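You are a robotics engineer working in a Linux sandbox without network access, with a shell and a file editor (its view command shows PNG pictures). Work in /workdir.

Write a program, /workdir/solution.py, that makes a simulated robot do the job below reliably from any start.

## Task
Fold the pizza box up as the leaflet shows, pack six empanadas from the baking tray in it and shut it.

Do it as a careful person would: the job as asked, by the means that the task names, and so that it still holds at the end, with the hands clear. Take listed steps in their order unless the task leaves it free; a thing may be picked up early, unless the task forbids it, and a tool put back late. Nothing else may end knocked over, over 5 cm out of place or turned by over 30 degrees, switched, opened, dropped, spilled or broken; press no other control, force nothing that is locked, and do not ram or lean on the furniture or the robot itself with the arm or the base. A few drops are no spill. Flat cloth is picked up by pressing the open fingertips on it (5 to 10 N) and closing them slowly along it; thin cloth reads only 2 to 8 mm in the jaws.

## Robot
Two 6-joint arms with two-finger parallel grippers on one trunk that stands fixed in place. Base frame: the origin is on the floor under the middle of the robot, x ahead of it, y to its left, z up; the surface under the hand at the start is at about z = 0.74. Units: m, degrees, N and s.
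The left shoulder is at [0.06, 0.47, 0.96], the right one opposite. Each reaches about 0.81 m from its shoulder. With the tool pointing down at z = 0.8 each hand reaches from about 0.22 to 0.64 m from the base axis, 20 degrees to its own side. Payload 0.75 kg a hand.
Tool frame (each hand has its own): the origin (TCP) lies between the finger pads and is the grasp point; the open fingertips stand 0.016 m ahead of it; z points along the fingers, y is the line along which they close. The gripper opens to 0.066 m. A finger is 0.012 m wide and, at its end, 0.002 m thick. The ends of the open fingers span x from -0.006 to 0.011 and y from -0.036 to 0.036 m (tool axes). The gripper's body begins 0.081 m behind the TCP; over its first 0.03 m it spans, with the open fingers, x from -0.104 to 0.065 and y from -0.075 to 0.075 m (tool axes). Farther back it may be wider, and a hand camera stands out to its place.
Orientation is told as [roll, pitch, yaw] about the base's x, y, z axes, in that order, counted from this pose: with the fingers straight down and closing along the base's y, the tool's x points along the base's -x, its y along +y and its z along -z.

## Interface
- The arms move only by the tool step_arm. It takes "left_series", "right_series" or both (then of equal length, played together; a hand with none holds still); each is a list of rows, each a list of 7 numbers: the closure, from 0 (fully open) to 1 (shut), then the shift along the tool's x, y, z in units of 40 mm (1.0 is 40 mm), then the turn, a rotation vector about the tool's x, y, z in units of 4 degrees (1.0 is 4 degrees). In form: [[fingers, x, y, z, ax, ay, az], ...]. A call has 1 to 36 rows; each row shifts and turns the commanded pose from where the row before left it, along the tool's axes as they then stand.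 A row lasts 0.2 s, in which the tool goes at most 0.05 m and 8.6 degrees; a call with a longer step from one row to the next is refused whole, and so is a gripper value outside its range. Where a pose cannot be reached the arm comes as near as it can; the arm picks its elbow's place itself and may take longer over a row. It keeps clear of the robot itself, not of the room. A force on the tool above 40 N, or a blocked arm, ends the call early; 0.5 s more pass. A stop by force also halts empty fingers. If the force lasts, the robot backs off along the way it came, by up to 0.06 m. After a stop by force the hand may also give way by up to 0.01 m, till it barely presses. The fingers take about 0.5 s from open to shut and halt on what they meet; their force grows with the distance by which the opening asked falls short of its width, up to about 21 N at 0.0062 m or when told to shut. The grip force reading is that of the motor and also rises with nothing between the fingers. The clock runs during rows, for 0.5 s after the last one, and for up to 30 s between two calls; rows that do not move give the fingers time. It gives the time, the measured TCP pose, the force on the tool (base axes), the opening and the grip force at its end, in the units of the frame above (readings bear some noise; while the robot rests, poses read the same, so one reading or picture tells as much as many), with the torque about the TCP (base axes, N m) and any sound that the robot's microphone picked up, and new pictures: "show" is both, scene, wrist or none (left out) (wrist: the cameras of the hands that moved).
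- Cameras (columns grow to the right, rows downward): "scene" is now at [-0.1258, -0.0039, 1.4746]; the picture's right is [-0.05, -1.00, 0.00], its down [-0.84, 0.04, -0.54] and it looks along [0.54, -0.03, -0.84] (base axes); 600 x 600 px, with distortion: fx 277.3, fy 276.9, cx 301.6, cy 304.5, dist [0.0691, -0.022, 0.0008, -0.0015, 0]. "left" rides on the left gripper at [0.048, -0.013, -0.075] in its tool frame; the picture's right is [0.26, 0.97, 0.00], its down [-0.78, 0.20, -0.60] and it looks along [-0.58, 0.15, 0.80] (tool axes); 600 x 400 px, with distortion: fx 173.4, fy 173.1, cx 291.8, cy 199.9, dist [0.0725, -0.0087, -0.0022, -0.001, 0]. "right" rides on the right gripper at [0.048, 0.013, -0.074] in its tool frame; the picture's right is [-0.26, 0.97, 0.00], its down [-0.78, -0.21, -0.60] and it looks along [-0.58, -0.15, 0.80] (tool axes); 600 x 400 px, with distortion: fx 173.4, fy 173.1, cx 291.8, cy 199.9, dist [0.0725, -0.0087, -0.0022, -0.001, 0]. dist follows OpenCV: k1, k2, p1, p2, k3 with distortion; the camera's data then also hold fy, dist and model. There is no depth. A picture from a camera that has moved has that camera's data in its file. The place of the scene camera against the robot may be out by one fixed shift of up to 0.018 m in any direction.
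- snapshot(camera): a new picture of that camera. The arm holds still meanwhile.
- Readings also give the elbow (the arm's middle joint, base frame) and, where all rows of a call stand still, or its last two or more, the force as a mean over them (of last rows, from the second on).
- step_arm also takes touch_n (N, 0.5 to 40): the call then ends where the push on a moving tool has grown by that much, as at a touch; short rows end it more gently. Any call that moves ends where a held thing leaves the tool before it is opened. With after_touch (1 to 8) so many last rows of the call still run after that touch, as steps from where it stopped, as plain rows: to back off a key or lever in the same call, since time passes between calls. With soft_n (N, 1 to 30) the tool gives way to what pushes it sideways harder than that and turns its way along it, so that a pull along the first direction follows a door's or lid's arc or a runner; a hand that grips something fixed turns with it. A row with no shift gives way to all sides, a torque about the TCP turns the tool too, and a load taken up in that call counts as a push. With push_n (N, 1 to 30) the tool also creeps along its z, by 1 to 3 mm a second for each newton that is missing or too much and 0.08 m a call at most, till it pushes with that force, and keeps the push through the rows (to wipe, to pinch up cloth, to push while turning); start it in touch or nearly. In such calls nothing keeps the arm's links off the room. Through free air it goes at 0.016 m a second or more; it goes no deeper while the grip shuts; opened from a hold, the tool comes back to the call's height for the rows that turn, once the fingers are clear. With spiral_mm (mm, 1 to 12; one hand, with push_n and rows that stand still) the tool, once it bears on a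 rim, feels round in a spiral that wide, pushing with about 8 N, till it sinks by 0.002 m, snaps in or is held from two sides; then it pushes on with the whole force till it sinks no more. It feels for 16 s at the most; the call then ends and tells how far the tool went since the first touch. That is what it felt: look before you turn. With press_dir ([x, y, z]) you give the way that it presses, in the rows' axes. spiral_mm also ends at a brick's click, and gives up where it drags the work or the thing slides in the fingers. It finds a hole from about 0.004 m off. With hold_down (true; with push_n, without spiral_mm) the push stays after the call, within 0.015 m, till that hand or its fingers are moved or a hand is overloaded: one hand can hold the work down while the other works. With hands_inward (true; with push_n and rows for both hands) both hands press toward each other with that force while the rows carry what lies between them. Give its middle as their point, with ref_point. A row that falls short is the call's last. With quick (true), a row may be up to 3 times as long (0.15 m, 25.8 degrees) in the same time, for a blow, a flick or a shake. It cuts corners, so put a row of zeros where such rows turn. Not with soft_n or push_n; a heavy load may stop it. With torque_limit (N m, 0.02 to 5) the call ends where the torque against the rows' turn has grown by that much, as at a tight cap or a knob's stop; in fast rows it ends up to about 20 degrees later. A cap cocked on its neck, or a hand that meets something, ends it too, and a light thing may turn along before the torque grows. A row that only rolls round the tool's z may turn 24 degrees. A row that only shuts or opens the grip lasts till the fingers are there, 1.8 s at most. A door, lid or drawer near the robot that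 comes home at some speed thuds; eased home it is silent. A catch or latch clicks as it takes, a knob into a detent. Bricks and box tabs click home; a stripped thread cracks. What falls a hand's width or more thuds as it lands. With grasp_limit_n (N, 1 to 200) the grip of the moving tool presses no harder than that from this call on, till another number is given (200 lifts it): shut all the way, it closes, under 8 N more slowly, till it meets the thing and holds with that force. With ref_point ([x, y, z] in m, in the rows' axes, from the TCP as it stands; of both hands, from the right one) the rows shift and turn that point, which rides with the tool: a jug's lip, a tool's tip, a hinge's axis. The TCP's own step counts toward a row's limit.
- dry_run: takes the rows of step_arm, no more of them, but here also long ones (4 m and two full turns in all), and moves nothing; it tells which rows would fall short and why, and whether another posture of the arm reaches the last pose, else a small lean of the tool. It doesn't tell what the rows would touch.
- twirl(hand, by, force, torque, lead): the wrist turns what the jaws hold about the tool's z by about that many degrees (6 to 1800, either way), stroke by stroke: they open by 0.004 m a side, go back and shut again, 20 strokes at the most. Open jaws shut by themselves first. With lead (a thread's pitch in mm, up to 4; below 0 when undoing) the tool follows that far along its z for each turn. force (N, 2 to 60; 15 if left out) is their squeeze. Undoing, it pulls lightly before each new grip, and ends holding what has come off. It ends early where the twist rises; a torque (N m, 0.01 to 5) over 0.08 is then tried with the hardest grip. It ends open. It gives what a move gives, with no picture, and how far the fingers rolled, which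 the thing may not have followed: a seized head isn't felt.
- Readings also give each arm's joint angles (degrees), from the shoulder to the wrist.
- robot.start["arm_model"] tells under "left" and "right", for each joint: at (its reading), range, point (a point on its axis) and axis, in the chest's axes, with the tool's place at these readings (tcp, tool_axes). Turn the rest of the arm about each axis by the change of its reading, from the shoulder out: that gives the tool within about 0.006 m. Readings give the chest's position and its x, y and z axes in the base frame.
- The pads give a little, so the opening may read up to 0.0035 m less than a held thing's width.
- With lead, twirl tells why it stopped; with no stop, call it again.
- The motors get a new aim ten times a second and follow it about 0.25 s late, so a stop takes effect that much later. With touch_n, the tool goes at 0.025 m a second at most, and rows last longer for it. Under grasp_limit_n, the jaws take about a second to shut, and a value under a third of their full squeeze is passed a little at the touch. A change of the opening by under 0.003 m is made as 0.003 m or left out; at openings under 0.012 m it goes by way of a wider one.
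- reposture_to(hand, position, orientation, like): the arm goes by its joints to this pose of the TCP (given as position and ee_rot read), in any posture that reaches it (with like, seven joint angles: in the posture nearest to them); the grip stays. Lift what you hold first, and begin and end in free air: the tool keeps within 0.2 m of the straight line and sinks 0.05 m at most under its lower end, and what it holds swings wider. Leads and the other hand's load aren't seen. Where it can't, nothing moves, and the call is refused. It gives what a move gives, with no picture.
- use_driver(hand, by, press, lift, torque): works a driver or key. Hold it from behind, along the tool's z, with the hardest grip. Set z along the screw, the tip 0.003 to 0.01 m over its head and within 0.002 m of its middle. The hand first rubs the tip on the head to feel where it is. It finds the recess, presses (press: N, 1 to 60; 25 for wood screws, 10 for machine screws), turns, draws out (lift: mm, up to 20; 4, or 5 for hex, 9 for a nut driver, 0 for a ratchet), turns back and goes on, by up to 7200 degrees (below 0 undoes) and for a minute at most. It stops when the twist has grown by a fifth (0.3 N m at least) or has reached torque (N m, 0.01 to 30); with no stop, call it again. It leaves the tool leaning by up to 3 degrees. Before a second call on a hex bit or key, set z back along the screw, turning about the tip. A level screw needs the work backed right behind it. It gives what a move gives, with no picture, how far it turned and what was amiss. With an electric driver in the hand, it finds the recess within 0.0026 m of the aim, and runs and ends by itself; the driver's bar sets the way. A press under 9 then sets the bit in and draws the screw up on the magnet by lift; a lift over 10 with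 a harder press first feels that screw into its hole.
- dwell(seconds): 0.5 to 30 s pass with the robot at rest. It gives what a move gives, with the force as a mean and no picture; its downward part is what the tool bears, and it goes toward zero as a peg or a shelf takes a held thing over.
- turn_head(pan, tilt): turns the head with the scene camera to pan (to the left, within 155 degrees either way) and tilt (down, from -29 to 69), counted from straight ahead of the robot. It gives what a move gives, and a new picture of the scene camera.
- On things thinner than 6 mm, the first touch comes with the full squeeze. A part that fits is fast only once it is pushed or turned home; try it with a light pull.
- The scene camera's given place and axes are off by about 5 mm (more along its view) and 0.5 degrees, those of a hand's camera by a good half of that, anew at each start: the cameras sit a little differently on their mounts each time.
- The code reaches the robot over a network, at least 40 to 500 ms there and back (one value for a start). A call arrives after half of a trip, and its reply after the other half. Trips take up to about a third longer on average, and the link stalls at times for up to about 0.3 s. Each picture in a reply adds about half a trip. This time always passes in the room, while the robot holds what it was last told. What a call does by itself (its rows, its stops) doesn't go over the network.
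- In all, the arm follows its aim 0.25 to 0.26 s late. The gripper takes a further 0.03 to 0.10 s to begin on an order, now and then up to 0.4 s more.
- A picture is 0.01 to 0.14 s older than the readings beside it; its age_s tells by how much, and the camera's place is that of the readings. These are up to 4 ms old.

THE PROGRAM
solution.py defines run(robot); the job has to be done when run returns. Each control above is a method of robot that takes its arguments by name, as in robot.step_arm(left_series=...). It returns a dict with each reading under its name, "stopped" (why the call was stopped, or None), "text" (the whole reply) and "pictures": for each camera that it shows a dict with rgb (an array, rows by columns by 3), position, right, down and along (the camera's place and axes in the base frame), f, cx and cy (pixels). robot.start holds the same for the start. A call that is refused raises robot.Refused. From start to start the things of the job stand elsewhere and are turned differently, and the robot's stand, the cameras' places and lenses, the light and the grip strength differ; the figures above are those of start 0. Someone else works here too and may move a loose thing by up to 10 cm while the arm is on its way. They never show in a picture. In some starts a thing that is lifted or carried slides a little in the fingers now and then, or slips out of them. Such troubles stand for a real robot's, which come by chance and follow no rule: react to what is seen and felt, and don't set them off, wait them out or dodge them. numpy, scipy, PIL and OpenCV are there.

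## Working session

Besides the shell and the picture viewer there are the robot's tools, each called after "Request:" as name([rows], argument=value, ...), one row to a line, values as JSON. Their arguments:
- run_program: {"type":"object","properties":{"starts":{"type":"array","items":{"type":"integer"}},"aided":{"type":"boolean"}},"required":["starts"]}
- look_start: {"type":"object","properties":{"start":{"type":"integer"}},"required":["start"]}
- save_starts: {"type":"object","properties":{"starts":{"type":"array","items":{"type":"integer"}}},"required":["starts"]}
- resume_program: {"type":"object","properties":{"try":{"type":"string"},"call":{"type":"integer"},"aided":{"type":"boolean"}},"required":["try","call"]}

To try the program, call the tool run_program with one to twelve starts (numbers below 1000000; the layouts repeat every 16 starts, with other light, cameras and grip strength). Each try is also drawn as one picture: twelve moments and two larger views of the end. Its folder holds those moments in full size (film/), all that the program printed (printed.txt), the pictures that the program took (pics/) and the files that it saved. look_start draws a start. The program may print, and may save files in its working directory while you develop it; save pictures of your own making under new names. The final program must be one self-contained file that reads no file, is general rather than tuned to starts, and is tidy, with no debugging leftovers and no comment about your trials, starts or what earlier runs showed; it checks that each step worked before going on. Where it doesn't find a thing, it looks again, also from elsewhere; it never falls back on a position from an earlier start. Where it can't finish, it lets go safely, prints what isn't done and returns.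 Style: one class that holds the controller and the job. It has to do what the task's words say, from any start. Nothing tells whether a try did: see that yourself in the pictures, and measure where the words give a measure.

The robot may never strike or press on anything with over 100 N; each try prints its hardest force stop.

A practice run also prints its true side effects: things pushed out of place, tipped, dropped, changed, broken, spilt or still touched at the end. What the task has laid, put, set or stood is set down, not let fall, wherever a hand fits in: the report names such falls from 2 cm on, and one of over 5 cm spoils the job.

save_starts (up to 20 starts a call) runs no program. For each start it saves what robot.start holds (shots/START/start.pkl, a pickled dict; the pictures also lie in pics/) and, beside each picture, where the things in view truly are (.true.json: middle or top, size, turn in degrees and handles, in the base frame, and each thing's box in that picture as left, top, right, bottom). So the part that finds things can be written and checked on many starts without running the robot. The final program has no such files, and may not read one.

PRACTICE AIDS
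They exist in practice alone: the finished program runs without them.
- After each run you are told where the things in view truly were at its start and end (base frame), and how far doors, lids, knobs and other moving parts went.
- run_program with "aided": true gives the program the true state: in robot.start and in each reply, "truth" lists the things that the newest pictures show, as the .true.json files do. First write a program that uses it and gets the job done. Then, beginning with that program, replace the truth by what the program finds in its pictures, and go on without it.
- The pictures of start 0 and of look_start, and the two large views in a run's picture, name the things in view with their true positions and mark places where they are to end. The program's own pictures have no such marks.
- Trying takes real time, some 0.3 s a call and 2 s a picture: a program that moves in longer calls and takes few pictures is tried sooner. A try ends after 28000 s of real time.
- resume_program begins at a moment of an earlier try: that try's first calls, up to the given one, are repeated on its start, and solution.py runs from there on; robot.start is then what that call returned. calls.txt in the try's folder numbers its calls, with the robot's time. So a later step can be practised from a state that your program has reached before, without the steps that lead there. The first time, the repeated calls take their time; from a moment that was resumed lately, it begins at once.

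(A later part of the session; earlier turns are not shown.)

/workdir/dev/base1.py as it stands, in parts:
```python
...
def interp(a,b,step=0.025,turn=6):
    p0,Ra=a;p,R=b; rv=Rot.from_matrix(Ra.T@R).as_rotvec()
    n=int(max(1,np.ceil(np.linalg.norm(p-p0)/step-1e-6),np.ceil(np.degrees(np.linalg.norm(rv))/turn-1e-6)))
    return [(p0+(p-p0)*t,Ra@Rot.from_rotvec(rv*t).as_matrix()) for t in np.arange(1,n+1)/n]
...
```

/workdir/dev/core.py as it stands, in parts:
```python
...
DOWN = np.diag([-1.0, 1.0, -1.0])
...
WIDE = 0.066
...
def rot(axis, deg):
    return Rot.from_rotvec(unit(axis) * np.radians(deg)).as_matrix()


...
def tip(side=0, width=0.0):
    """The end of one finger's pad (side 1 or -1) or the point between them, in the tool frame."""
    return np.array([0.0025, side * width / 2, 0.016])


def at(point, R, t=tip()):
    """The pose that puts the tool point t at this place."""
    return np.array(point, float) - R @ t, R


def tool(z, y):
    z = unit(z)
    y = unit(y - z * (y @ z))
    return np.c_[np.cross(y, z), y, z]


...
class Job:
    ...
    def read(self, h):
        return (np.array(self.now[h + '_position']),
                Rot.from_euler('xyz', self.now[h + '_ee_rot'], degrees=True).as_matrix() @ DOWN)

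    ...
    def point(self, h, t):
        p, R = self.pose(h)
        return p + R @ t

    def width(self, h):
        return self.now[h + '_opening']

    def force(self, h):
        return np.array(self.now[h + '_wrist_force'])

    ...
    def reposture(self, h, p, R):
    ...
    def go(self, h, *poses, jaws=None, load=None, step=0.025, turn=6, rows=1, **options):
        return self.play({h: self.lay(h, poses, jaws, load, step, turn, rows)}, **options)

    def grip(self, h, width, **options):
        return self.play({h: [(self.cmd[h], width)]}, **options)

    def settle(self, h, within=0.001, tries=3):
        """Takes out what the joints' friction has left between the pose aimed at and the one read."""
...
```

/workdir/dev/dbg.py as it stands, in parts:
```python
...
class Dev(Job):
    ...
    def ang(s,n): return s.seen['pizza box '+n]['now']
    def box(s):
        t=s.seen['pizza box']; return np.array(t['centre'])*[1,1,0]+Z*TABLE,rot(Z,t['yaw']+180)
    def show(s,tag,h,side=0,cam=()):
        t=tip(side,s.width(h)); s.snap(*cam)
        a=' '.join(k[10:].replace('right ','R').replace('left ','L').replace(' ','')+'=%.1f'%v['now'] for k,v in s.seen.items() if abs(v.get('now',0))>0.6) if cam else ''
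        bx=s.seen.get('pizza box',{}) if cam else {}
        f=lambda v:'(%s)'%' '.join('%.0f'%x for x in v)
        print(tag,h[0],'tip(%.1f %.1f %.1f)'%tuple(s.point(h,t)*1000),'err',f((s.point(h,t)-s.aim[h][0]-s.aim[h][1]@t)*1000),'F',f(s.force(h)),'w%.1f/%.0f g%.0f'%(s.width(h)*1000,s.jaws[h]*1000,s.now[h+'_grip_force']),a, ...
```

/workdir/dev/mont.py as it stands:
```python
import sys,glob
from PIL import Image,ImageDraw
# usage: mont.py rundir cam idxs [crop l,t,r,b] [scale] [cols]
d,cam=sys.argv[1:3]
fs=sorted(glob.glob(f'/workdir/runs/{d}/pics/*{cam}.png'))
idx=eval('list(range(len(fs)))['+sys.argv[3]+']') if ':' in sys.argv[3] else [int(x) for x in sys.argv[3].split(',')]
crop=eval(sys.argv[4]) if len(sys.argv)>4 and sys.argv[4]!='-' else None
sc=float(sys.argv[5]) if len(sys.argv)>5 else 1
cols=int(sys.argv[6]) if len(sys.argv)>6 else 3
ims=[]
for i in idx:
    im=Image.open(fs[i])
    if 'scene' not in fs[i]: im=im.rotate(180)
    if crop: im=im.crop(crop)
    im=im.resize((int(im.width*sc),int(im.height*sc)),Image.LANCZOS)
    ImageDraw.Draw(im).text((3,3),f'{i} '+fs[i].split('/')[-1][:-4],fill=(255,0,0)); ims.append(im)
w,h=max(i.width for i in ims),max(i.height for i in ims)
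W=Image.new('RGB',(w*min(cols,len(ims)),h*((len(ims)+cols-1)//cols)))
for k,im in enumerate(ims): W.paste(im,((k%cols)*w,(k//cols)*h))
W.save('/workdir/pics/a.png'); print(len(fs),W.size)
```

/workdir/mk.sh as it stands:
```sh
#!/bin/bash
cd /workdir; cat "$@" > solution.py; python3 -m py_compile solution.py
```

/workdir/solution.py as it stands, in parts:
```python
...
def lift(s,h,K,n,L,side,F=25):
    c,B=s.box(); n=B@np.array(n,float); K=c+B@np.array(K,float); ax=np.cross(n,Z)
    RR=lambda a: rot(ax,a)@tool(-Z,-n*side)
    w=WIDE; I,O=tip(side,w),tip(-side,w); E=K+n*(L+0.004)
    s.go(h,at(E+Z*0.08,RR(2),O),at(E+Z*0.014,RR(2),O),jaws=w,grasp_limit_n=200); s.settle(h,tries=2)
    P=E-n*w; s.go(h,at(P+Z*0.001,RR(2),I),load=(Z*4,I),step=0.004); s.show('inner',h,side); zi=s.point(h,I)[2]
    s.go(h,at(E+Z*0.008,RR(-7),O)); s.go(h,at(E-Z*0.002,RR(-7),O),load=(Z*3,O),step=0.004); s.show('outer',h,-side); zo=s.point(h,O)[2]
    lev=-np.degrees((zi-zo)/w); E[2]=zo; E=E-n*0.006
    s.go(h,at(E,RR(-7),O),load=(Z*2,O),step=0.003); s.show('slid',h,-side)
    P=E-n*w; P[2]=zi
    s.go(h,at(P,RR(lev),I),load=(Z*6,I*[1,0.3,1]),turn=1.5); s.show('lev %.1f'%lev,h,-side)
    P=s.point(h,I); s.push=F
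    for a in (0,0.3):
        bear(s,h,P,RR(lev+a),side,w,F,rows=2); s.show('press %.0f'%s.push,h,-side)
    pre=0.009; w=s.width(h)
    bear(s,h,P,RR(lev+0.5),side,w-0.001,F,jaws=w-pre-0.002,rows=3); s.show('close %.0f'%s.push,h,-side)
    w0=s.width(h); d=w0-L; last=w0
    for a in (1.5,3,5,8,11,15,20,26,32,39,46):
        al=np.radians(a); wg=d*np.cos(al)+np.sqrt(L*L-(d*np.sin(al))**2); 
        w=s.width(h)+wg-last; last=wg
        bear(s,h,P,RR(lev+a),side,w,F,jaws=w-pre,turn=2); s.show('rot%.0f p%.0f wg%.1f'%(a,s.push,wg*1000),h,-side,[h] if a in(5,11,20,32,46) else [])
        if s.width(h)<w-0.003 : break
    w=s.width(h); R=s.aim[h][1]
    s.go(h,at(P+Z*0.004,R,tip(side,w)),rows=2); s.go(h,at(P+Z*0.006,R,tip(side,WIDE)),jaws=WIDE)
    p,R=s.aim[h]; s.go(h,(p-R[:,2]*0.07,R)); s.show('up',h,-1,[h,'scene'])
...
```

```bash
cd /workdir; cat > dev/t.py <<'E'
from scipy.optimize import brentq
def bear(s,h,P,R,side,w,F,jaws=None,**k):
    t=tip(side,w)
    s.go(h,at(P,R,t),jaws=jaws,load=(Z*s.push,t),**k)
    s.push=np.clip(s.push+0.6*(F-s.force(h)[2]),0.3*F,1.8*F)
    P[2]=s.point(h,t)[2]
def edge(L,d,th,al):
    th,al=np.radians([th,al]); u=d+L*np.cos(th)+0.0015*np.sin(th); v=-0.0015+L*np.sin(th)-0.0015*np.cos(th)
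    return u*np.cos(al)+v*np.sin(al),-u*np.sin(al)+v*np.cos(al)
def gap(L,d,th,al):
    if th<=al+90: return edge(L,d,th,al)[0]
    th,al=np.radians([th,al]); return ((d*np.sin(th)+0.0015*np.cos(th))+0.0015)/np.sin(th-al)
def away(s,h,P,side,w2):
    w=s.width(h); R=s.aim[h][1]
    s.go(h,at(P+Z*0.002,R,tip(side,w)),rows=2); s.go(h,at(P+Z*0.004,R,tip(side,w2)),jaws=[w2],step=0.005)
def lift(s,h,K,n,L,side,F=26):
    c,B=s.box(); n=B@np.array(n,float); K=c+B@np.array(K,float); ax=np.cross(n,Z)
    RR=lambda a: rot(ax,a)@tool(-Z,-n*side)
    w=WIDE; I,O=tip(side,w),tip(-side,w); E=K+n*(L+0.004)
    s.go(h,at(E+Z*0.08,RR(2),O),at(E+Z*0.014,RR(2),O),jaws=w,grasp_limit_n=200); s.settle(h,tries=2)
    P=E-n*w; s.go(h,at(P+Z*0.001,RR(2),I),load=(Z*4,I),step=0.004); zi=s.point(h,I)[2]
    s.go(h,at(E+Z*0.008,RR(-7),O)); s.go(h,at(E-Z*0.002,RR(-7),O),load=(Z*3,O),step=0.004); zo=s.point(h,O)[2]
    s.lev=lev=-np.degrees((zi-zo)/w); E[2]=zo; E=E-n*0.006; s.zi=zi
    s.go(h,at(E,RR(-7),O),load=(Z*2,O),step=0.003)
    P=E-n*w; P[2]=zi
    s.go(h,at(P,RR(lev),I),load=(Z*6,I*[1,0.3,1]),turn=1.5)
    P=s.point(h,I); s.push=F-5
    for a in (0,0.3): bear(s,h,P,RR(lev+a),side,w,F,rows=2)
    pre=0.013; w=s.width(h)
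    bear(s,h,P,RR(lev+0.5),side,w-0.001,F,jaws=w-pre,rows=3); s.show('close lev %.1f %.0f'%(lev,s.push),h,-side)
    w0=s.width(h); d=w0-L; last=w0
    for a in (2,5,10,15,20,26,32,39,46):
        al=np.radians(a); wg=d*np.cos(al)+np.sqrt(L*L-(d*np.sin(al))**2); 
        w=s.width(h)+wg-last; last=wg
        bear(s,h,P,RR(lev+a),side,w,F,jaws=w-pre,turn=2); s.show('rot%.0f p%.0f wg%.1f'%(a,s.push,wg*1000),h,-side)
        if s.width(h)<w-0.003 : break
    away(s,h,P,side,WIDE)
    p,R=s.aim[h]; s.go(h,(p-R[:,2]*0.07,R)); s.show('up',h,-1,[h,'scene'])
def bend(s,h,K,n,L,side,th0,F=24):
    c,B=s.box(); n=B@np.array(n,float); K=c+B@np.array(K,float); ax=np.cross(n,Z)
    RR=lambda a: rot(ax,a)@tool(-Z,-n*side)
    a0=s.lev+1.2; d=min(L*0.82,WIDE-0.004-edge(L,0,th0,0)[0]); w=min(WIDE,edge(L,d,th0,0)[0]+0.008); I=tip(side,w)
    P=K-n*d
    s.go(h,at(P+Z*0.08,RR(a0),I),jaws=w); s.go(h,at(P+Z*0.012,RR(a0),I)); s.settle(h,tries=2)
    P[2]=s.zi; s.go(h,at(P,RR(a0),I),load=(Z*6,I),step=0.004)
    P=s.point(h,I); s.push=F-4; bear(s,h,P,RR(a0),side,w,F,rows=2)
    wg,up=edge(L,d,th0,a0)
    pre=lambda dl: np.interp(dl,[10,20,35,60],[0.013,0.010,0.007,0.005])
    bear(s,h,P,RR(a0),side,wg,F,jaws=[wg-pre(th0)],rows=4); s.show('close d%.0f wg%.1f'%(d*1000,wg*1000),h,-side,[h])
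    last=wg
    for a in (3,8,15,22,30,38,45):
        th=brentq(lambda t:edge(L,d,t,a)[1]-up,a-5,a+90) if edge(L,d,a+90,a)[1]>up else a+90
        wg=gap(L,d,th,a); w=s.width(h)+wg-last; last=wg
        bear(s,h,P,RR(a),side,w,F,jaws=[w-pre(th-a)],turn=2.5); s.show('rot%.0f th%.0f wg%.1f'%(a,th,wg*1000),h,-side,[h] if a in(15,45) else [])
        if s.width(h)<w-0.005 and th-a<40: break
    else:
        if th-45>38:
            lo=gap(L,d,168,45) if d>0.03 else gap(L,d,140,45)
            while True:
                w0=s.width(h); w=max(lo,w0-0.006)
                bear(s,h,P,RR(45),side,w,F,jaws=[max(0,w-0.008)],rows=3); s.show('shut',h,-side,[h])
                if s.width(h)<lo+0.0005 or s.width(h)>w0-0.001: break
    away(s,h,P,side,WIDE)
    s.go(h,at(P+Z*0.01,RR(20),tip(side,WIDE)),at(P+Z*0.08,RR(0),tip(side,WIDE))); s.show('up',h,-1,[h,'scene'])
def run(robot):
    s=Dev(robot); h='right'
    s.reposture('left',[0.33,0.45,0.98],DOWN)
    s.reposture(h,[0.33,-0.3,0.9],rot(Z,90)@DOWN)
    s.show('start',h,1,['right','scene'])
    a=(s,h,[-0.1065,-0.05,0],-X,0.0495,-1)
    lift(*a)
    for i in range(5):
        if s.ang('right side')>88: break
        bend(*a,s.ang('right side'))
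E
./mk.sh dev/core.py dev/dbg.py dev/t.py
```

```text
(no output)
```

Request:
run_program(starts=[0], aided=true)

```text
start 0: the program ran to its end; ended at 148 s after 110 calls; force stops 3, the hardest at 40 N; side effects: none; picture: runs/028_start0/film.png
truly, at the start (base frame, m): pizza box middle [0.43, -0.1, 0.741], turned -180.0 degrees; empanada middle [0.49, 0.329, 0.757], turned -161.0 degrees; pizza box inside top [0.43, -0.102, 0.743], turned -180.0 degrees; empanada middle [0.427, 0.233, 0.757], turned 10.0 degrees; empanada middle [0.407, 0.307, 0.757], turned 21.0 degrees; empanada middle [0.51, 0.255, 0.757], turned 18.0 degrees; empanada middle [0.593, 0.277, 0.757], turned -168.0 degrees; empanada middle [0.574, 0.351, 0.757], turned 8.0 degrees; pizza box right side middle [0.299, -0.1, 0.741], turned to 0.0 degrees (shut 90.0, open 0.0); baking tray middle [0.5, 0.292, 0.746], turned -75.0 degrees; pizza box right front ear middle [0.299, 0.037, 0.741], turned to -0.0 degrees (shut 90.0, open 0.0); pizza box front wall middle [0.43, 0.036, 0.741], turned to -0.0 degrees (shut 90.0, open 0.0); pizza box wall top middle [0.43, 0.064, 0.741], turned to 0.0 degrees (shut 90.0, open 0.0); pizza box inner wall middle [0.43, 0.091, 0.741], turned to 0.0 degrees (shut 90.0, open 0.0); pizza box right back ear middle [0.299, -0.236, 0.741], turned to 0.0 degrees (shut 90.0, open 0.0); pizza box back wall middle [0.43, -0.237, 0.741], turned to -0.0 degrees (shut 90.0, open 0.0)
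truly, at the end (base frame, m): pizza box middle [0.504, -0.102, 0.741], turned 177.0 degrees; empanada middle [0.49, 0.329, 0.757], turned -161.0 degrees; pizza box inside top [0.504, -0.104, 0.743], turned 177.0 degrees; empanada middle [0.427, 0.233, 0.757], turned 10.0 degrees; empanada middle [0.407, 0.307, 0.757], turned 21.0 degrees; empanada middle [0.51, 0.255, 0.757], turned 18.0 degrees; empanada middle [0.593, 0.277, 0.757], turned -168.0 degrees; empanada middle [0.574, 0.351, 0.757], turned 8.0 degrees; pizza box right side middle [0.375, -0.094, 0.751], turned to 22.4 degrees (shut 90.0, open 0.0); pizza box right back ear middle [0.367, -0.23, 0.751], turned to 0.9 degrees (shut 90.0, open 0.0); pizza box back wall middle [0.496, -0.238, 0.742], turned to 0.0 degrees (shut 90.0, open 0.0); pizza box right front ear middle [0.383, 0.043, 0.751], turned to -0.1 degrees (shut 90.0, open 0.0); pizza box right lid wing middle [0.367, -0.365, 0.742], turned to 0.8 degrees (shut 90.0, open 0.0); pizza box front wall middle [0.512, 0.034, 0.742], turned to 0.4 degrees (shut 90.0, open 0.0); pizza box wall top middle [0.513, 0.062, 0.742], turned to -0.1 degrees (shut 90.0, open 0.0); pizza box lid middle [0.488, -0.369, 0.742], turned to -0.0 degrees (shut 90.0, open 0.0)
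truly, parts that move: pizza box right side turns from 90 (shut) to 0 (open) degrees: 0 at the start, 0 to 52.5 on the way, 22.4 at the end; pizza box right front ear turns from 90 (shut) to 0 (open) degrees: -0 at the start, -0.1 to 0.1 on the way, -0.1 at the end; pizza box front wall turns from 90 (shut) to 0 (open) degrees: -0 at the start, -0 to 1 on the way, 0.4 at the end; pizza box wall top turns from 90 (shut) to 0 (open) degrees: 0 at the start, -0.1 to 0 on the way, -0.1 at the end; pizza box inner wall turns from 90 (shut) to 0 (open) degrees: 0 at the start, 0 to 0 on the way, 0 at the end; pizza box right back ear turns from 90 (shut) to 0 (open) degrees: 0 at the start, 0 to 1.1 on the way, 0.9 at the end; pizza box back wall turns from 90 (shut) to 0 (open) degrees: -0 at the start, -0 to 2 on the way, 0 at the end; pizza box right lid wing turns from 90 (shut) to 0 (open) degrees: 0 at the start, 0 to 0.8 on the way, 0.8 at the end
Rside=21.9 (440 -100) 180.0 
rot22 th32 wg60.0 r tip(291.4 -151.1 762.7) err (-11 1 2) F (-14 -10 25) w46.0/32 g21 
rot30 th42 wg58.8 r tip(295.1 -150.5 768.7) err (-11 2 2) F (-13 -9 21) w45.9/32 g20 
rot38 th51 wg57.4 r tip(299.5 -149.8 774.2) err (-10 3 1) F (-12 -7 22) w45.6/33 g20 
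rot45 th60 wg56.0 r tip(304.2 -149.5 778.7) err (-9 3 2) F (-13 -7 23) w44.6/33 g18 Rbackear=1.0 Rside=52.5 (440 -100) 180.0 
  >> ['stopped in row 2 (right hand): the held thing left the tool; the commanded pose is now the measured one']
up r tip(347.6 -150.4 835.5) err (3 2 9) F (7 8 -3) w65.5/66 g0 Rbackear=1.0 Rside=24.2 (447 -99) -180.0 
close d16 wg61.7 r tip(299.8 -147.2 742.4) err (3 1 -0) F (-4 -3 23) w56.6/53 g9 Rbackear=1.0 Rside=24.2 (447 -99) 180.0 
  >> ['stopped in row 2 (right hand): the force on the tool passed its limit at 40 N (the readings are from after the']
rot3 th30 wg61.0 r tip(300.8 -147.2 743.0) err (0 0 0) F (1 1 -0) w53.0/47 g0 
  >> ['stopped in row 4 (right hand): the force on the tool passed its limit at 40 N (the readings are from after the']
rot8 th37 wg60.1 r tip(304.8 -146.6 750.4) err (0 -0 0) F (4 4 1) w44.2/44 g3 
up r tip(358.9 -145.2 831.8) err (3 3 8) F (7 8 -3) w65.7/66 g0 Rbackear=0.9 Rside=25.2 (466 -99) 179.0 
close d17 wg61.7 r tip(315.8 -148.4 742.5) err (1 -0 -0) F (-6 -7 28) w55.3/53 g5 Rbackear=0.9 Rside=25.2 (464 -100) 179.0 
rot3 th31 wg61.0 r tip(317.7 -148.0 747.0) err (-2 0 0) F (-11 -10 29) w52.6/46 g13 
rot8 th38 wg60.0 r tip(319.5 -147.7 750.8) err (-5 1 0) F (-10 -8 24) w48.1/44 g10 
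rot15 th47 wg58.3 r tip(323.3 -147.0 756.0) err (-7 1 1) F (-10 -8 24) w42.9/39 g9 Rbackear=0.9 Rside=46.5 (467 -99) 179.0 
  >> ['stopped in row 2 (right hand): the force on the tool passed its limit at 40 N (the readings are from after the']
rot22 th57 wg56.3 r tip(321.4 -146.5 757.7) err (-0 0 0) F (2 2 5) w45.1/36 g0 
rot30 th67 wg53.8 r tip(333.4 -144.3 761.3) err (-7 4 -3) F (-9 -5 23) w32.8/36 g0 
up r tip(376.4 -146.2 829.5) err (3 3 8) F (8 8 -3) w66.0/66 g0 Rbackear=0.9 Rlidwing=0.8 Rside=15.9 (490 -101) 177.0 
close d14 wg61.8 r tip(336.3 -143.8 742.5) err (2 0 0) F (-7 -7 27) w57.6/51 g14 Rbackear=0.9 Rlidwing=0.8 Rside=16.3 (489 -101) 177.0 
rot3 th21 wg61.4 r tip(337.8 -143.5 746.4) err (-1 1 0) F (-8 -7 21) w53.6/47 g14 
rot8 th28 wg60.8 r tip(341.2 -143.0 750.8) err (-4 2 0) F (-10 -8 24) w47.2/43 g8 
up r tip(393.5 -144.9 824.6) err (-1 2 1) F (8 8 -3) w65.9/66 g0 Rbackear=0.9 Rlidwing=0.8 Rside=22.4 (504 -102) 177.0
```

```bash
cd /workdir; cat $(ls -d runs/* | tail -1)/printed.txt | head -40
```

```text
start r tip(294.3 -302.2 878.1) err (0 -0 -0) F (7 6 -0) w66.0/66 g0  (430 -100) -180.0 
close lev -2.3 21 r tip(276.6 -149.7 741.4) err (-0 -0 -0) F (-6 -7 26) w61.5/53 g18 
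rot2 p19 wg61.5 r tip(276.7 -149.7 743.4) err (-2 -0 0) F (-8 -8 28) w61.5/48 g18 
rot5 p21 wg61.4 r tip(277.1 -149.3 746.4) err (-1 0 -0) F (-7 -8 24) w61.4/48 g18 
rot10 p20 wg61.3 r tip(277.9 -149.4 752.3) err (-2 0 0) F (-9 -8 27) w60.8/48 g17 
rot15 p21 wg61.0 r tip(279.9 -148.9 756.5) err (-4 1 -0) F (-10 -9 26) w54.2/48 g15 
up r tip(354.6 -148.9 816.2) err (-1 1 0) F (-1 -1 -5) w66.0/66 g0 Rbackear=1.1 Rside=2.3 frontwall=0.7 (435 -100) 180.0 
close d12 wg62.0 r tip(279.4 -154.1 742.7) err (-1 -1 0) F (-6 -6 27) w56.6/49 g17 Rbackear=1.1 Rside=3.0 frontwall=0.7 (433 -100) -180.0 
rot3 th7 wg61.9 r tip(279.8 -153.6 747.2) err (-4 -0 1) F (-11 -10 33) w56.3/43 g21 
rot8 th14 wg61.6 r tip(281.3 -153.2 751.7) err (-6 0 1) F (-11 -8 24) w49.8/43 g14 
up r tip(341.2 -153.7 823.8) err (1 -0 0) F (8 7 -4) w66.0/66 g0 Rbackear=1.0 Rside=3.5 (441 -100) 180.0 
close d13 wg62.0 r tip(285.2 -153.0 742.1) err (-0 -0 -0) F (-4 -5 25) w57.1/49 g17 Rbackear=1.0 Rside=3.6 (439 -100) 180.0 
rot3 th9 wg61.8 r tip(286.2 -152.6 746.8) err (-3 -0 0) F (-11 -11 33) w54.1/44 g20 
rot8 th15 wg61.5 r tip(287.0 -152.3 751.7) err (-6 0 1) F (-11 -9 25) w51.7/41 g15 
rot15 th24 wg60.9 r tip(289.0 -151.7 757.1) err (-9 1 1) F (-11 -8 25) w46.1/38 g16 Rbackear=1.0 Rside=21.9 (440 -100) 180.0 
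rot22 th32 wg60.0 r tip(291.4 -151.1 762.7) err (-11 1 2) F (-14 -10 25) w46.0/32 g21 
rot30 th42 wg58.8 r tip(295.1 -150.5 768.7) err (-11 2 2) F (-13 -9 21) w45.9/32 g20 
rot38 th51 wg57.4 r tip(299.5 -149.8 774.2) err (-10 3 1) F (-12 -7 22) w45.6/33 g20 
rot45 th60 wg56.0 r tip(304.2 -149.5 778.7) err (-9 3 2) F (-13 -7 23) w44.6/33 g18 Rbackear=1.0 Rside=52.5 (440 -100) 180.0 
  >> ['stopped in row 2 (right hand): the held thing left the tool; the commanded pose is now the measured one']
up r tip(347.6 -150.4 835.5) err (3 2 9) F (7 8 -3) w65.5/66 g0 Rbackear=1.0 Rside=24.2 (447 -99) -180.0 
close d16 wg61.7 r tip(299.8 -147.2 742.4) err (3 1 -0) F (-4 -3 23) w56.6/53 g9 Rbackear=1.0 Rside=24.2 (447 -99) 180.0 
  >> ['stopped in row 2 (right hand): the force on the tool passed its limit at 40 N (the readings are from after the']
rot3 th30 wg61.0 r tip(300.8 -147.2 743.0) err (0 0 0) F (1 1 -0) w53.0/47 g0 
  >> ['stopped in row 4 (right hand): the force on the tool passed its limit at 40 N (the readings are from after the']
rot8 th37 wg60.1 r tip(304.8 -146.6 750.4) err (0 -0 0) F (4 4 1) w44.2/44 g3 
up r tip(358.9 -145.2 831.8) err (3 3 8) F (7 8 -3) w65.7/66 g0 Rbackear=0.9 Rside=25.2 (466 -99) 179.0 
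close d17 wg61.7 r tip(315.8 -148.4 742.5) err (1 -0 -0) F (-6 -7 28) w55.3/53 g5 Rbackear=0.9 Rside=25.2 (464 -100) 179.0 
rot3 th31 wg61.0 r tip(317.7 -148.0 747.0) err (-2 0 0) F (-11 -10 29) w52.6/46 g13 
rot8 th38 wg60.0 r tip(319.5 -147.7 750.8) err (-5 1 0) F (-10 -8 24) w48.1/44 g10 
rot15 th47 wg58.3 r tip(323.3 -147.0 756.0) err (-7 1 1) F (-10 -8 24) w42.9/39 g9 Rbackear=0.9 Rside=46.5 (467 -99) 179.0 
  >> ['stopped in row 2 (right hand): the force on the tool passed its limit at 40 N (the readings are from after the']
rot22 th57 wg56.3 r tip(321.4 -146.5 757.7) err (-0 0 0) F (2 2 5) w45.1/36 g0 
rot30 th67 wg53.8 r tip(333.4 -144.3 761.3) err (-7 4 -3) F (-9 -5 23) w32.8/36 g0 
up r tip(376.4 -146.2 829.5) err (3 3 8) F (8 8 -3) w66.0/66 g0 Rbackear=0.9 Rlidwing=0.8 Rside=15.9 (490 -101) 177.0 
close d14 wg61.8 r tip(336.3 -143.8 742.5) err (2 0 0) F (-7 -7 27) w57.6/51 g14 Rbackear=0.9 Rlidwing=0.8 Rside=16.3 (489 -101) 177.0 
rot3 th21 wg61.4 r tip(337.8 -143.5 746.4) err (-1 1 0) F (-8 -7 21) w53.6/47 g14 
rot8 th28 wg60.8 r tip(341.2 -143.0 750.8) err (-4 2 0) F (-10 -8 24) w47.2/43 g8 
up r tip(393.5 -144.9 824.6) err (-1 2 1) F (8 8 -3) w65.9/66 g0 Rbackear=0.9 Rlidwing=0.8 Rside=22.4 (504 -102) 177.0 
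```

```bash
cd /workdir; sed -n 50,72p runs/028_start0/calls.txt | cut -c1-150; python3 dev/mont.py runs/028_start0 right 2,3,4,5,6,7,8,9 - 0.55 3 2>&1 | tail -3; ls runs/028_start0/pics | grep png | head -40
```

```text
50 67.4 s step_arm
51 67.9 s snapshot
52 69.6 s step_arm
53 71.4 s step_arm
54 73.1 s step_arm
55 74.8 s step_arm
56 75.2 s snapshot
57 77.4 s step_arm
58 78.8 s step_arm
59 81.9 s step_arm
60 82.3 s snapshot
61 83.0 s snapshot
62 84.2 s step_arm
63 85.7 s step_arm
64 86.8 s step_arm
65 88.0 s step_arm
66 89.5 s step_arm
67 90.8 s step_arm
68 92.6 s step_arm
69 93.0 s snapshot
70 94.4 s step_arm
71 96.6 s step_arm
72 97.9 s step_arm
    im=Image.open(fs[i])
                  ~~^^^
IndexError: list index out of range
000_left.png
000_right.png
000_scene.png
003_right.png
004_scene.png
027_right.png
028_scene.png
037_right.png
045_right.png
046_scene.png
055_right.png
060_right.png
067_right.png
072_right.png
073_scene.png
082_right.png
089_right.png
091_scene.png
100_right.png
105_right.png
112_right.png
113_scene.png
122_right.png
129_right.png
130_scene.png
```

```bash
cd /workdir; python3 - <<'E'
s=open('dev/t.py').read()
s=s[:s.index('def bend')]
s=s.replace("load=(Z*s.push,t),**k)","load=(Z*s.push+s.H,t),**k)")
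s+='''def bend(s,h,K,n,L,side,th0,F=24,H=5):
    c,B=s.box(); n=B@np.array(n,float); K=c+B@np.array(K,float); ax=np.cross(n,Z)
    RR=lambda a: rot(ax,a)@tool(-Z,-n*side)
    a0=s.lev+1.2; d=min(L*0.82,WIDE-0.005-edge(L,0,th0,0)[0]); w=min(WIDE,edge(L,d,th0,0)[0]+0.008); I=tip(side,w)
    P=K-n*d; s.H=n*0
    s.go(h,at(P+Z*0.08,RR(a0),I),jaws=w); s.go(h,at(P+Z*0.012,RR(a0),I)); s.settle(h,tries=2)
    P[2]=s.zi; s.go(h,at(P,RR(a0),I),load=(Z*6,I),step=0.004)
    P=s.point(h,I); s.push=F-5; bear(s,h,P,RR(a0),side,w,F,rows=2)
    s.grip(h,0,grasp_limit_n=5); s.show('touch d%.0f wg%.1f'%(d*1000,edge(L,d,th0,a0)[0]*1000),h,-side,[h])
    d+=s.width(h)-edge(L,d,th0,a0)[0]; P=s.point(h,tip(side,s.width(h)))
    wg,up=edge(L,d,th0,a0); s.H=n*H
    pre=lambda dl: np.interp(dl,[10,20,35,60],[0.008,0.0055,0.0045,0.004])
    bear(s,h,P,RR(a0),side,wg,F,jaws=wg-pre(th0),rows=2,grasp_limit_n=200); s.show('close d%.0f wg%.1f'%(d*1000,wg*1000),h,-side)
    for a in (3,8,15,22,30,38,45):
        th=brentq(lambda t:edge(L,d,t,a)[1]-up,a-5,a+90) if edge(L,d,a+90,a)[1]>up else a+90
        wg=gap(L,d,th,a)
        bear(s,h,P,RR(a),side,wg,F,jaws=[wg-pre(th-a)],turn=2.5); s.show('rot%.0f th%.0f wg%.1f'%(a,th,wg*1000),h,-side,[h] if a in(15,30,45) else [])
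    if th-45>38:
        lo=gap(L,d,168,45) if d>0.03 else gap(L,d,140,45); s.H=n*0
        while True:
            w0=s.width(h); w=max(lo,w0-0.005)
            bear(s,h,P,RR(45),side,w,F,jaws=[max(0,w-0.007)],rows=3); s.show('shut',h,-side,[h])
            if s.width(h)<lo+0.0005 or s.width(h)>w0-0.001: break
    w=min(WIDE,s.width(h)+0.008); s.grip(h,w); away(s,h,P,side,WIDE)
    s.go(h,at(P+Z*0.02,RR(20),tip(side,WIDE)),at(P+Z*0.08,RR(0),tip(side,WIDE))); s.show('up',h,-1,[h,'scene'])
def run(robot):
    s=Dev(robot); h='right'; s.lev=-2.3; s.zi=0.7435
    s.reposture(h,[0.33,-0.2,0.88],rot(Z,90)@DOWN)
    s.show('start',h,1,['right','scene'])
    a=(s,h,[-0.1065,-0.05,0],-X,0.0495,-1)
    for i in range(3):
        if s.ang('right side')>88: break
        bend(*a,s.ang('right side'))
'''
open('dev/t.py','w').write(s)
E
./mk.sh dev/core.py dev/dbg.py dev/t.py
```

```text
(no output)
```

Request:
resume_program(try="028_start0", call=61, aided=true)

```text
start 0: the program ran to its end; ended at 217 s after 83 calls; force stops 5, the hardest at 40 N; side effects: pizza box is still touched; picture: runs/029_start0/film.png
truly, at the start (base frame, m): pizza box middle [0.43, -0.1, 0.741], turned -180.0 degrees; empanada middle [0.49, 0.329, 0.757], turned -161.0 degrees; pizza box inside top [0.43, -0.102, 0.743], turned -180.0 degrees; empanada middle [0.427, 0.233, 0.757], turned 10.0 degrees; empanada middle [0.407, 0.307, 0.757], turned 21.0 degrees; empanada middle [0.51, 0.255, 0.757], turned 18.0 degrees; empanada middle [0.593, 0.277, 0.757], turned -168.0 degrees; empanada middle [0.574, 0.351, 0.757], turned 8.0 degrees; pizza box right side middle [0.299, -0.1, 0.741], turned to 0.0 degrees (shut 90.0, open 0.0); baking tray middle [0.5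, 0.292, 0.746], turned -75.0 degrees; pizza box right front ear middle [0.299, 0.037, 0.741], turned to -0.0 degrees (shut 90.0, open 0.0); pizza box front wall middle [0.43, 0.036, 0.741], turned to -0.0 degrees (shut 90.0, open 0.0); pizza box wall top middle [0.43, 0.064, 0.741], turned to 0.0 degrees (shut 90.0, open 0.0); pizza box inner wall middle [0.43, 0.091, 0.741], turned to 0.0 degrees (shut 90.0, open 0.0); pizza box right back ear middle [0.299, -0.236, 0.741], turned to 0.0 degrees (shut 90.0, open 0.0); pizza box back wall middle [0.43, -0.237, 0.741], turned to -0.0 degrees (shut 90.0, open 0.0)
truly, at the end (base frame, m): pizza box middle [0.396, -0.1, 0.905], turned 178.0 degrees; empanada middle [0.49, 0.329, 0.757], turned -161.0 degrees; pizza box inside top [0.394, -0.101, 0.906], turned 178.0 degrees; empanada middle [0.427, 0.233, 0.757], turned 10.0 degrees; empanada middle [0.407, 0.307, 0.757], turned 21.0 degrees; empanada middle [0.51, 0.255, 0.757], turned 18.0 degrees; empanada middle [0.593, 0.277, 0.757], turned -168.0 degrees; empanada middle [0.574, 0.351, 0.757], turned 8.0 degrees; pizza box right side middle [0.319, -0.098, 0.802], turned to 30.3 degrees (shut 90.0, open 0.0); pizza box right back ear middle [0.314, -0.233, 0.804], turned to 1.2 degrees (shut 90.0, open 0.0); pizza box back wall middle [0.392, -0.236, 0.905], turned to -2.9 degrees (shut 90.0, open 0.0); pizza box right front ear middle [0.324, 0.04, 0.802], turned to 0.8 degrees (shut 90.0, open 0.0); pizza box front wall middle [0.4, 0.036, 0.904], turned to 0.2 degrees (shut 90.0, open 0.0); pizza box right lid wing middle [0.333, -0.369, 0.796], turned to 1.0 degrees (shut 90.0, open 0.0); pizza box wall top middle [0.401, 0.064, 0.904], turned to 0.0 degrees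 (shut 90.0, open 0.0); pizza box left side middle [0.464, -0.102, 1.017], turned to 0.1 degrees (shut 90.0, open 0.0)
truly, parts that move: pizza box right side turns from 90 (shut) to 0 (open) degrees: 0 at the start, 0 to 77.4 on the way, 30.3 at the end; pizza box right front ear turns from 90 (shut) to 0 (open) degrees: -0 at the start, -0 to 1 on the way, 0.8 at the end; pizza box front wall turns from 90 (shut) to 0 (open) degrees: -0 at the start, -0 to 1 on the way, 0.2 at the end; pizza box wall top turns from 90 (shut) to 0 (open) degrees: 0 at the start, -0.1 to 0 on the way, 0 at the end; pizza box inner wall turns from 90 (shut) to 0 (open) degrees: 0 at the start, 0 to 0 on the way, 0 at the end; pizza box right back ear turns from 90 (shut) to 0 (open) degrees: 0 at the start, 0 to 1.3 on the way, 1.2 at the end; pizza box back wall turns from 90 (shut) to 0 (open) degrees: -0 at the start, -2.9 to 6 on the way, -2.9 at the end; pizza box right lid wing turns from 90 (shut) to 0 (open) degrees: 0 at the start, 0 to 1 on the way, 1 at the end
r (0 -0 -0) F (4 2 4) w33.1/34 g0 Rbackear=1.2 Rside=3.2 Rlidwing=1.0 Rfrontear=1.0 (436 -102) 177.0 
  >> ['stopped in row 3 (right hand): the force on the tool passed its limit at 40 N (the readings are from after the']
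rot22 th63 wg38.3 r tip(285.8 -149.3 757.0) err (-0 0 -0) F (4 3 3) w32.8/34 g0 
  >> ['stopped in row 4 (right hand): the force on the tool passed its limit at 40 N (the readings are from after the']
rot30 th71 wg38.1 r tip(289.6 -148.2 761.7) err (0 -0 0) F (6 3 3) w32.8/34 g0 Rbackear=1.2 Rside=4.0 Rlidwing=1.0 Rfrontear=0.9 (438 -101) 177.0 
rot38 th79 wg38.0 r tip(295.2 -147.9 762.7) err (4 4 -2) F (-8 -2 38) w28.7/34 g0 
rot45 th86 wg37.9 r tip(297.5 -148.0 765.4) err (4 4 -0) F (-7 -1 28) w29.1/33 g0 Rbackear=1.2 Rside=1.4 Rlidwing=1.0 Rfrontear=0.9 (438 -101) 177.0 1
shut r tip(303.4 -149.5 757.3) err (1 3 1) F (-6 -3 30) w17.8/17 g0 Rbackear=1.2 Rside=0.9 Rlidwing=1.0 Rfrontear=0.9 (436 -102) 177.0 1
shut r tip(310.2 -150.5 749.4) err (-0 2 0) F (-7 -5 26) w6.2/6 g0 Rbackear=1.2 Rside=0.7 Rlidwing=1.0 Rfrontear=0.9 (435 -103) 177.0 1
shut r tip(313.8 -151.4 744.2) err (-3 1 1) F (-11 -6 26) w0.0/0 g18 Rbackear=1.3 Rlidwing=1.0 Rfrontear=0.9 (433 -103) 177.0 1
up r tip(319.2 -149.1 829.7) err (2 4 6) F (7 8 -3) w66.0/66 g0 Rbackear=1.3 Rside=12.6 Rlidwing=1.0 Rfrontear=0.9 (439 -102) 178.0 
touch d12 wg60.8 r tip(284.8 -148.2 742.2) err (4 -1 -0) F (2 2 25) w58.9/0 g6 Rbackear=1.3 Rside=12.5 Rlidwing=1.0 Rfrontear=0.9 (439 -102) 178.0 
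close d10 wg58.9 r tip(286.1 -147.8 742.4) err (1 1 -0) F (-8 -2 23) w57.6/52 g12 
rot3 th18 wg58.6 r tip(286.8 -147.5 746.9) err (1 1 0) F (-10 -6 22) w57.2/52 g12 
rot8 th24 wg58.2 r tip(288.0 -147.5 751.9) err (1 1 0) F (-10 -5 22) w56.7/52 g11 
rot15 th32 wg57.4 r tip(290.5 -147.2 758.7) err (1 1 0) F (-9 -4 21) w55.6/51 g9 Rbackear=1.3 Rside=35.0 Rlidwing=1.0 Rfrontear=0.8 (440 -102) 178.0 
rot22 th40 wg56.5 r tip(294.0 -146.8 764.9) err (2 2 0) F (-8 -4 23) w54.5/51 g6 
rot30 th50 wg55.3 r tip(298.8 -146.3 771.7) err (2 2 1) F (-9 -4 24) w52.8/50 g6 Rbackear=1.2 Rside=54.2 Rlidwing=1.0 Rfrontear=0.8 (440 -102) 178.0 
rot38 th59 wg54.0 r tip(304.1 -146.2 776.5) err (1 3 0) F (-4 -0 20) w49.9/49 g2 
rot45 th67 wg52.7 r tip(308.6 -146.1 779.9) err (1 3 1) F (-9 -2 24) w48.0/47 g3 Rbackear=1.2 Rside=70.2 Rlidwing=1.0 Rfrontear=0.8 (440 -102) 178.0 
up r tip(342.7 -149.9 823.1) err (-1 0 -1) F (7 7 -4) w66.0/66 g0 Rbackear=1.2 Rside=30.3 backwall=-2.9 Rlidwing=1.0 Rfrontear=0.8 (397 -100) 178.0 57
```

```bash
cd /workdir; cat $(ls -d runs/* | tail -1)/printed.txt | head -24
```

```text
start r tip(296.1 -203.1 854.4) err (-0 -0 0) F (6 8 -2) w65.5/66 g0 Rbackear=1.0 Rside=24.2 (447 -99) -180.0 
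touch d15 wg60.7 r tip(299.4 -146.1 742.2) err (4 0 -0) F (0 -3 21) w57.3/0 g4 Rbackear=1.0 Rside=24.2 (447 -99) -180.0 
close d12 wg57.3 r tip(299.9 -145.9 742.5) err (0 1 0) F (-7 -3 22) w56.9/52 g10 
rot3 th29 wg56.8 r tip(301.0 -145.9 746.6) err (1 1 0) F (-10 -4 27) w56.3/52 g9 
rot8 th36 wg56.1 r tip(302.0 -145.8 751.4) err (0 1 0) F (-10 -4 22) w55.4/51 g7 
rot15 th44 wg54.9 r tip(305.1 -145.5 757.8) err (1 1 -0) F (-9 -3 22) w53.7/50 g7 Rbackear=1.0 Rside=46.8 (447 -99) -180.0 
rot22 th53 wg53.6 r tip(309.3 -144.9 764.0) err (1 2 0) F (-9 -4 24) w51.7/49 g3 
rot30 th63 wg51.8 r tip(314.9 -144.4 769.2) err (2 2 -0) F (-8 -3 22) w49.1/47 g5 Rbackear=0.9 Rside=67.3 (447 -99) -180.0 
  >> ['stopped in row 4 (right hand): the held thing left the tool; the commanded pose is now the measured one']
rot38 th73 wg49.9 r tip(320.4 -144.0 773.8) err (0 0 -0) F (-0 0 3) w45.5/45 g1 
rot45 th81 wg48.2 r tip(326.7 -144.1 776.8) err (3 3 0) F (-3 1 30) w43.9/44 g21 Rbackear=0.9 Rside=61.5 (462 -101) 179.0 
up r tip(359.0 -144.0 830.7) err (2 3 7) F (8 8 -4) w66.0/66 g0 Rbackear=0.9 Rside=39.6 backwall=-2.8 lid=-2.1 (418 -98) 179.0 57
touch d22 wg60.4 r tip(278.3 -152.2 744.2) err (-1 -5 -1) F (5 5 12) w39.0/0 g6 Rbackear=0.9 Rside=8.7 backwall=1.1 Rlidwing=0.9 Rfrontear=1.0 (434 -102) 177.0 4
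close d0 wg39.0 r tip(278.5 -152.3 743.6) err (0 -0 -0) F (4 10 14) w38.7/35 g9 
  >> ['stopped in row 2 (right hand): the force on the tool passed its limit at 40 N (the readings are from after the']
rot3 th44 wg38.9 r tip(278.2 -151.5 746.7) err (-0 -0 -0) F (1 3 0) w39.3/34 g0 
  >> ['stopped in row 3 (right hand): the force on the tool passed its limit at 40 N (the readings are from after the']
rot8 th49 wg38.7 r tip(282.6 -151.1 748.9) err (-0 -0 -0) F (3 3 3) w33.4/34 g0 
  >> ['stopped in row 3 (right hand): the force on the tool passed its limit at 40 N (the readings are from after the']
rot15 th56 wg38.5 r tip(283.9 -150.2 752.9) err (0 -0 -0) F (4 2 4) w33.1/34 g0 Rbackear=1.2 Rside=3.2 Rlidwing=1.0 Rfrontear=1.0 (436 -102) 177.0 
  >> ['stopped in row 3 (right hand): the force on the tool passed its limit at 40 N (the readings are from after the']
rot22 th63 wg38.3 r tip(285.8 -149.3 757.0) err (-0 0 -0) F (4 3 3) w32.8/34 g0 
  >> ['stopped in row 4 (right hand): the force on the tool passed its limit at 40 N (the readings are from after the']
rot30 th71 wg38.1 r tip(289.6 -148.2 761.7) err (0 -0 0) F (6 3 3) w32.8/34 g0 Rbackear=1.2 Rside=4.0 Rlidwing=1.0 Rfrontear=0.9 (438 -101) 177.0 
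```

```bash
cd /workdir; ls runs/029_start0/pics/*.png | xargs -n1 basename | tr '\n' ' '; ls runs/029_start0/film; cat dev/mont.py
```

```text
076_scene.png 078_right.png 079_scene.png 089_right.png 095_right.png 098_right.png 102_right.png 108_right.png 109_scene.png 118_right.png 124_right.png 128_right.png 131_right.png 133_right.png 136_right.png 138_right.png 144_right.png 145_scene.png 153_right.png 158_right.png 162_right.png 165_right.png 171_right.png 172_scene.png 00_0s.png
01_19s.png
02_36s.png
03_52s.png
04_70s.png
05_83s.png
06_100s.png
07_123s.png
08_146s.png
09_173s.png
10_204s.png
11_217s.png
import sys,glob
from PIL import Image,ImageDraw
# usage: mont.py rundir cam idxs [crop l,t,r,b] [scale] [cols]
d,cam=sys.argv[1:3]
fs=sorted(glob.glob(f'/workdir/runs/{d}/pics/*{cam}.png'))
idx=eval('list(range(len(fs)))['+sys.argv[3]+']') if ':' in sys.argv[3] else [int(x) for x in sys.argv[3].split(',')]
crop=eval(sys.argv[4]) if len(sys.argv)>4 and sys.argv[4]!='-' else None
sc=float(sys.argv[5]) if len(sys.argv)>5 else 1
cols=int(sys.argv[6]) if len(sys.argv)>6 else 3
ims=[]
for i in idx:
    im=Image.open(fs[i])
    if 'scene' not in fs[i]: im=im.rotate(180)
    if crop: im=im.crop(crop)
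    im=im.resize((int(im.width*sc),int(im.height*sc)),Image.LANCZOS)
    ImageDraw.Draw(im).text((3,3),f'{i} '+fs[i].split('/')[-1][:-4],fill=(255,0,0)); ims.append(im)
w,h=max(i.width for i in ims),max(i.height for i in ims)
W=Image.new('RGB',(w*min(cols,len(ims)),h*((len(ims)+cols-1)//cols)))
for k,im in enumerate(ims): W.paste(im,((k%cols)*w,(k//cols)*h))
W.save('/workdir/pics/a.png'); print(len(fs),W.size)
```

View /workdir/runs/029_start0/film.png

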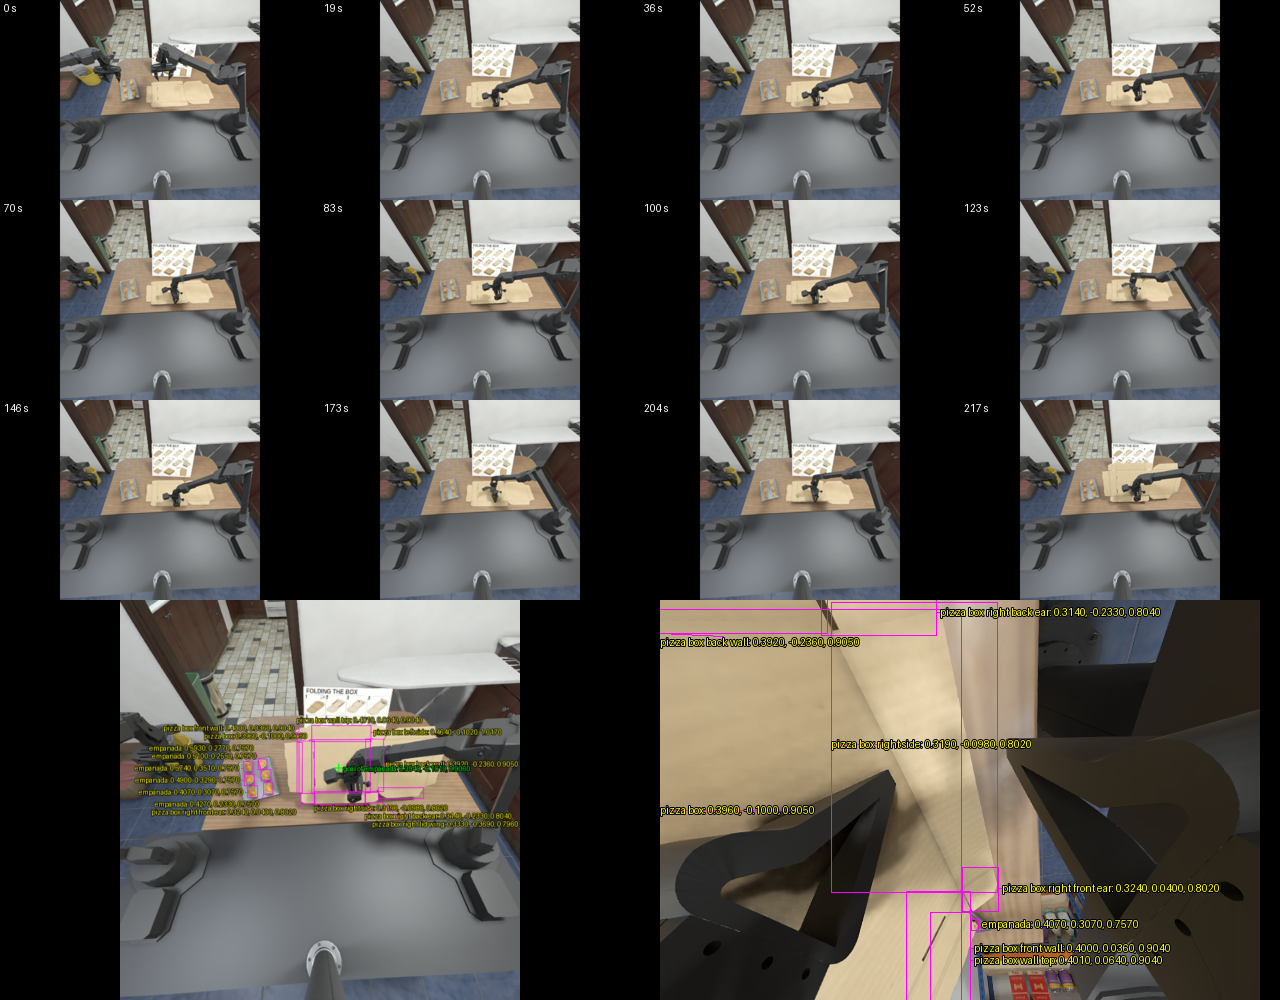

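```bash
cd /workdir; python3 dev/mont.py 029_start0 right 13,14,15,16,17,4 "(130,60,480,330)" 1.3 3
```

```text
19 (1365, 702)
```

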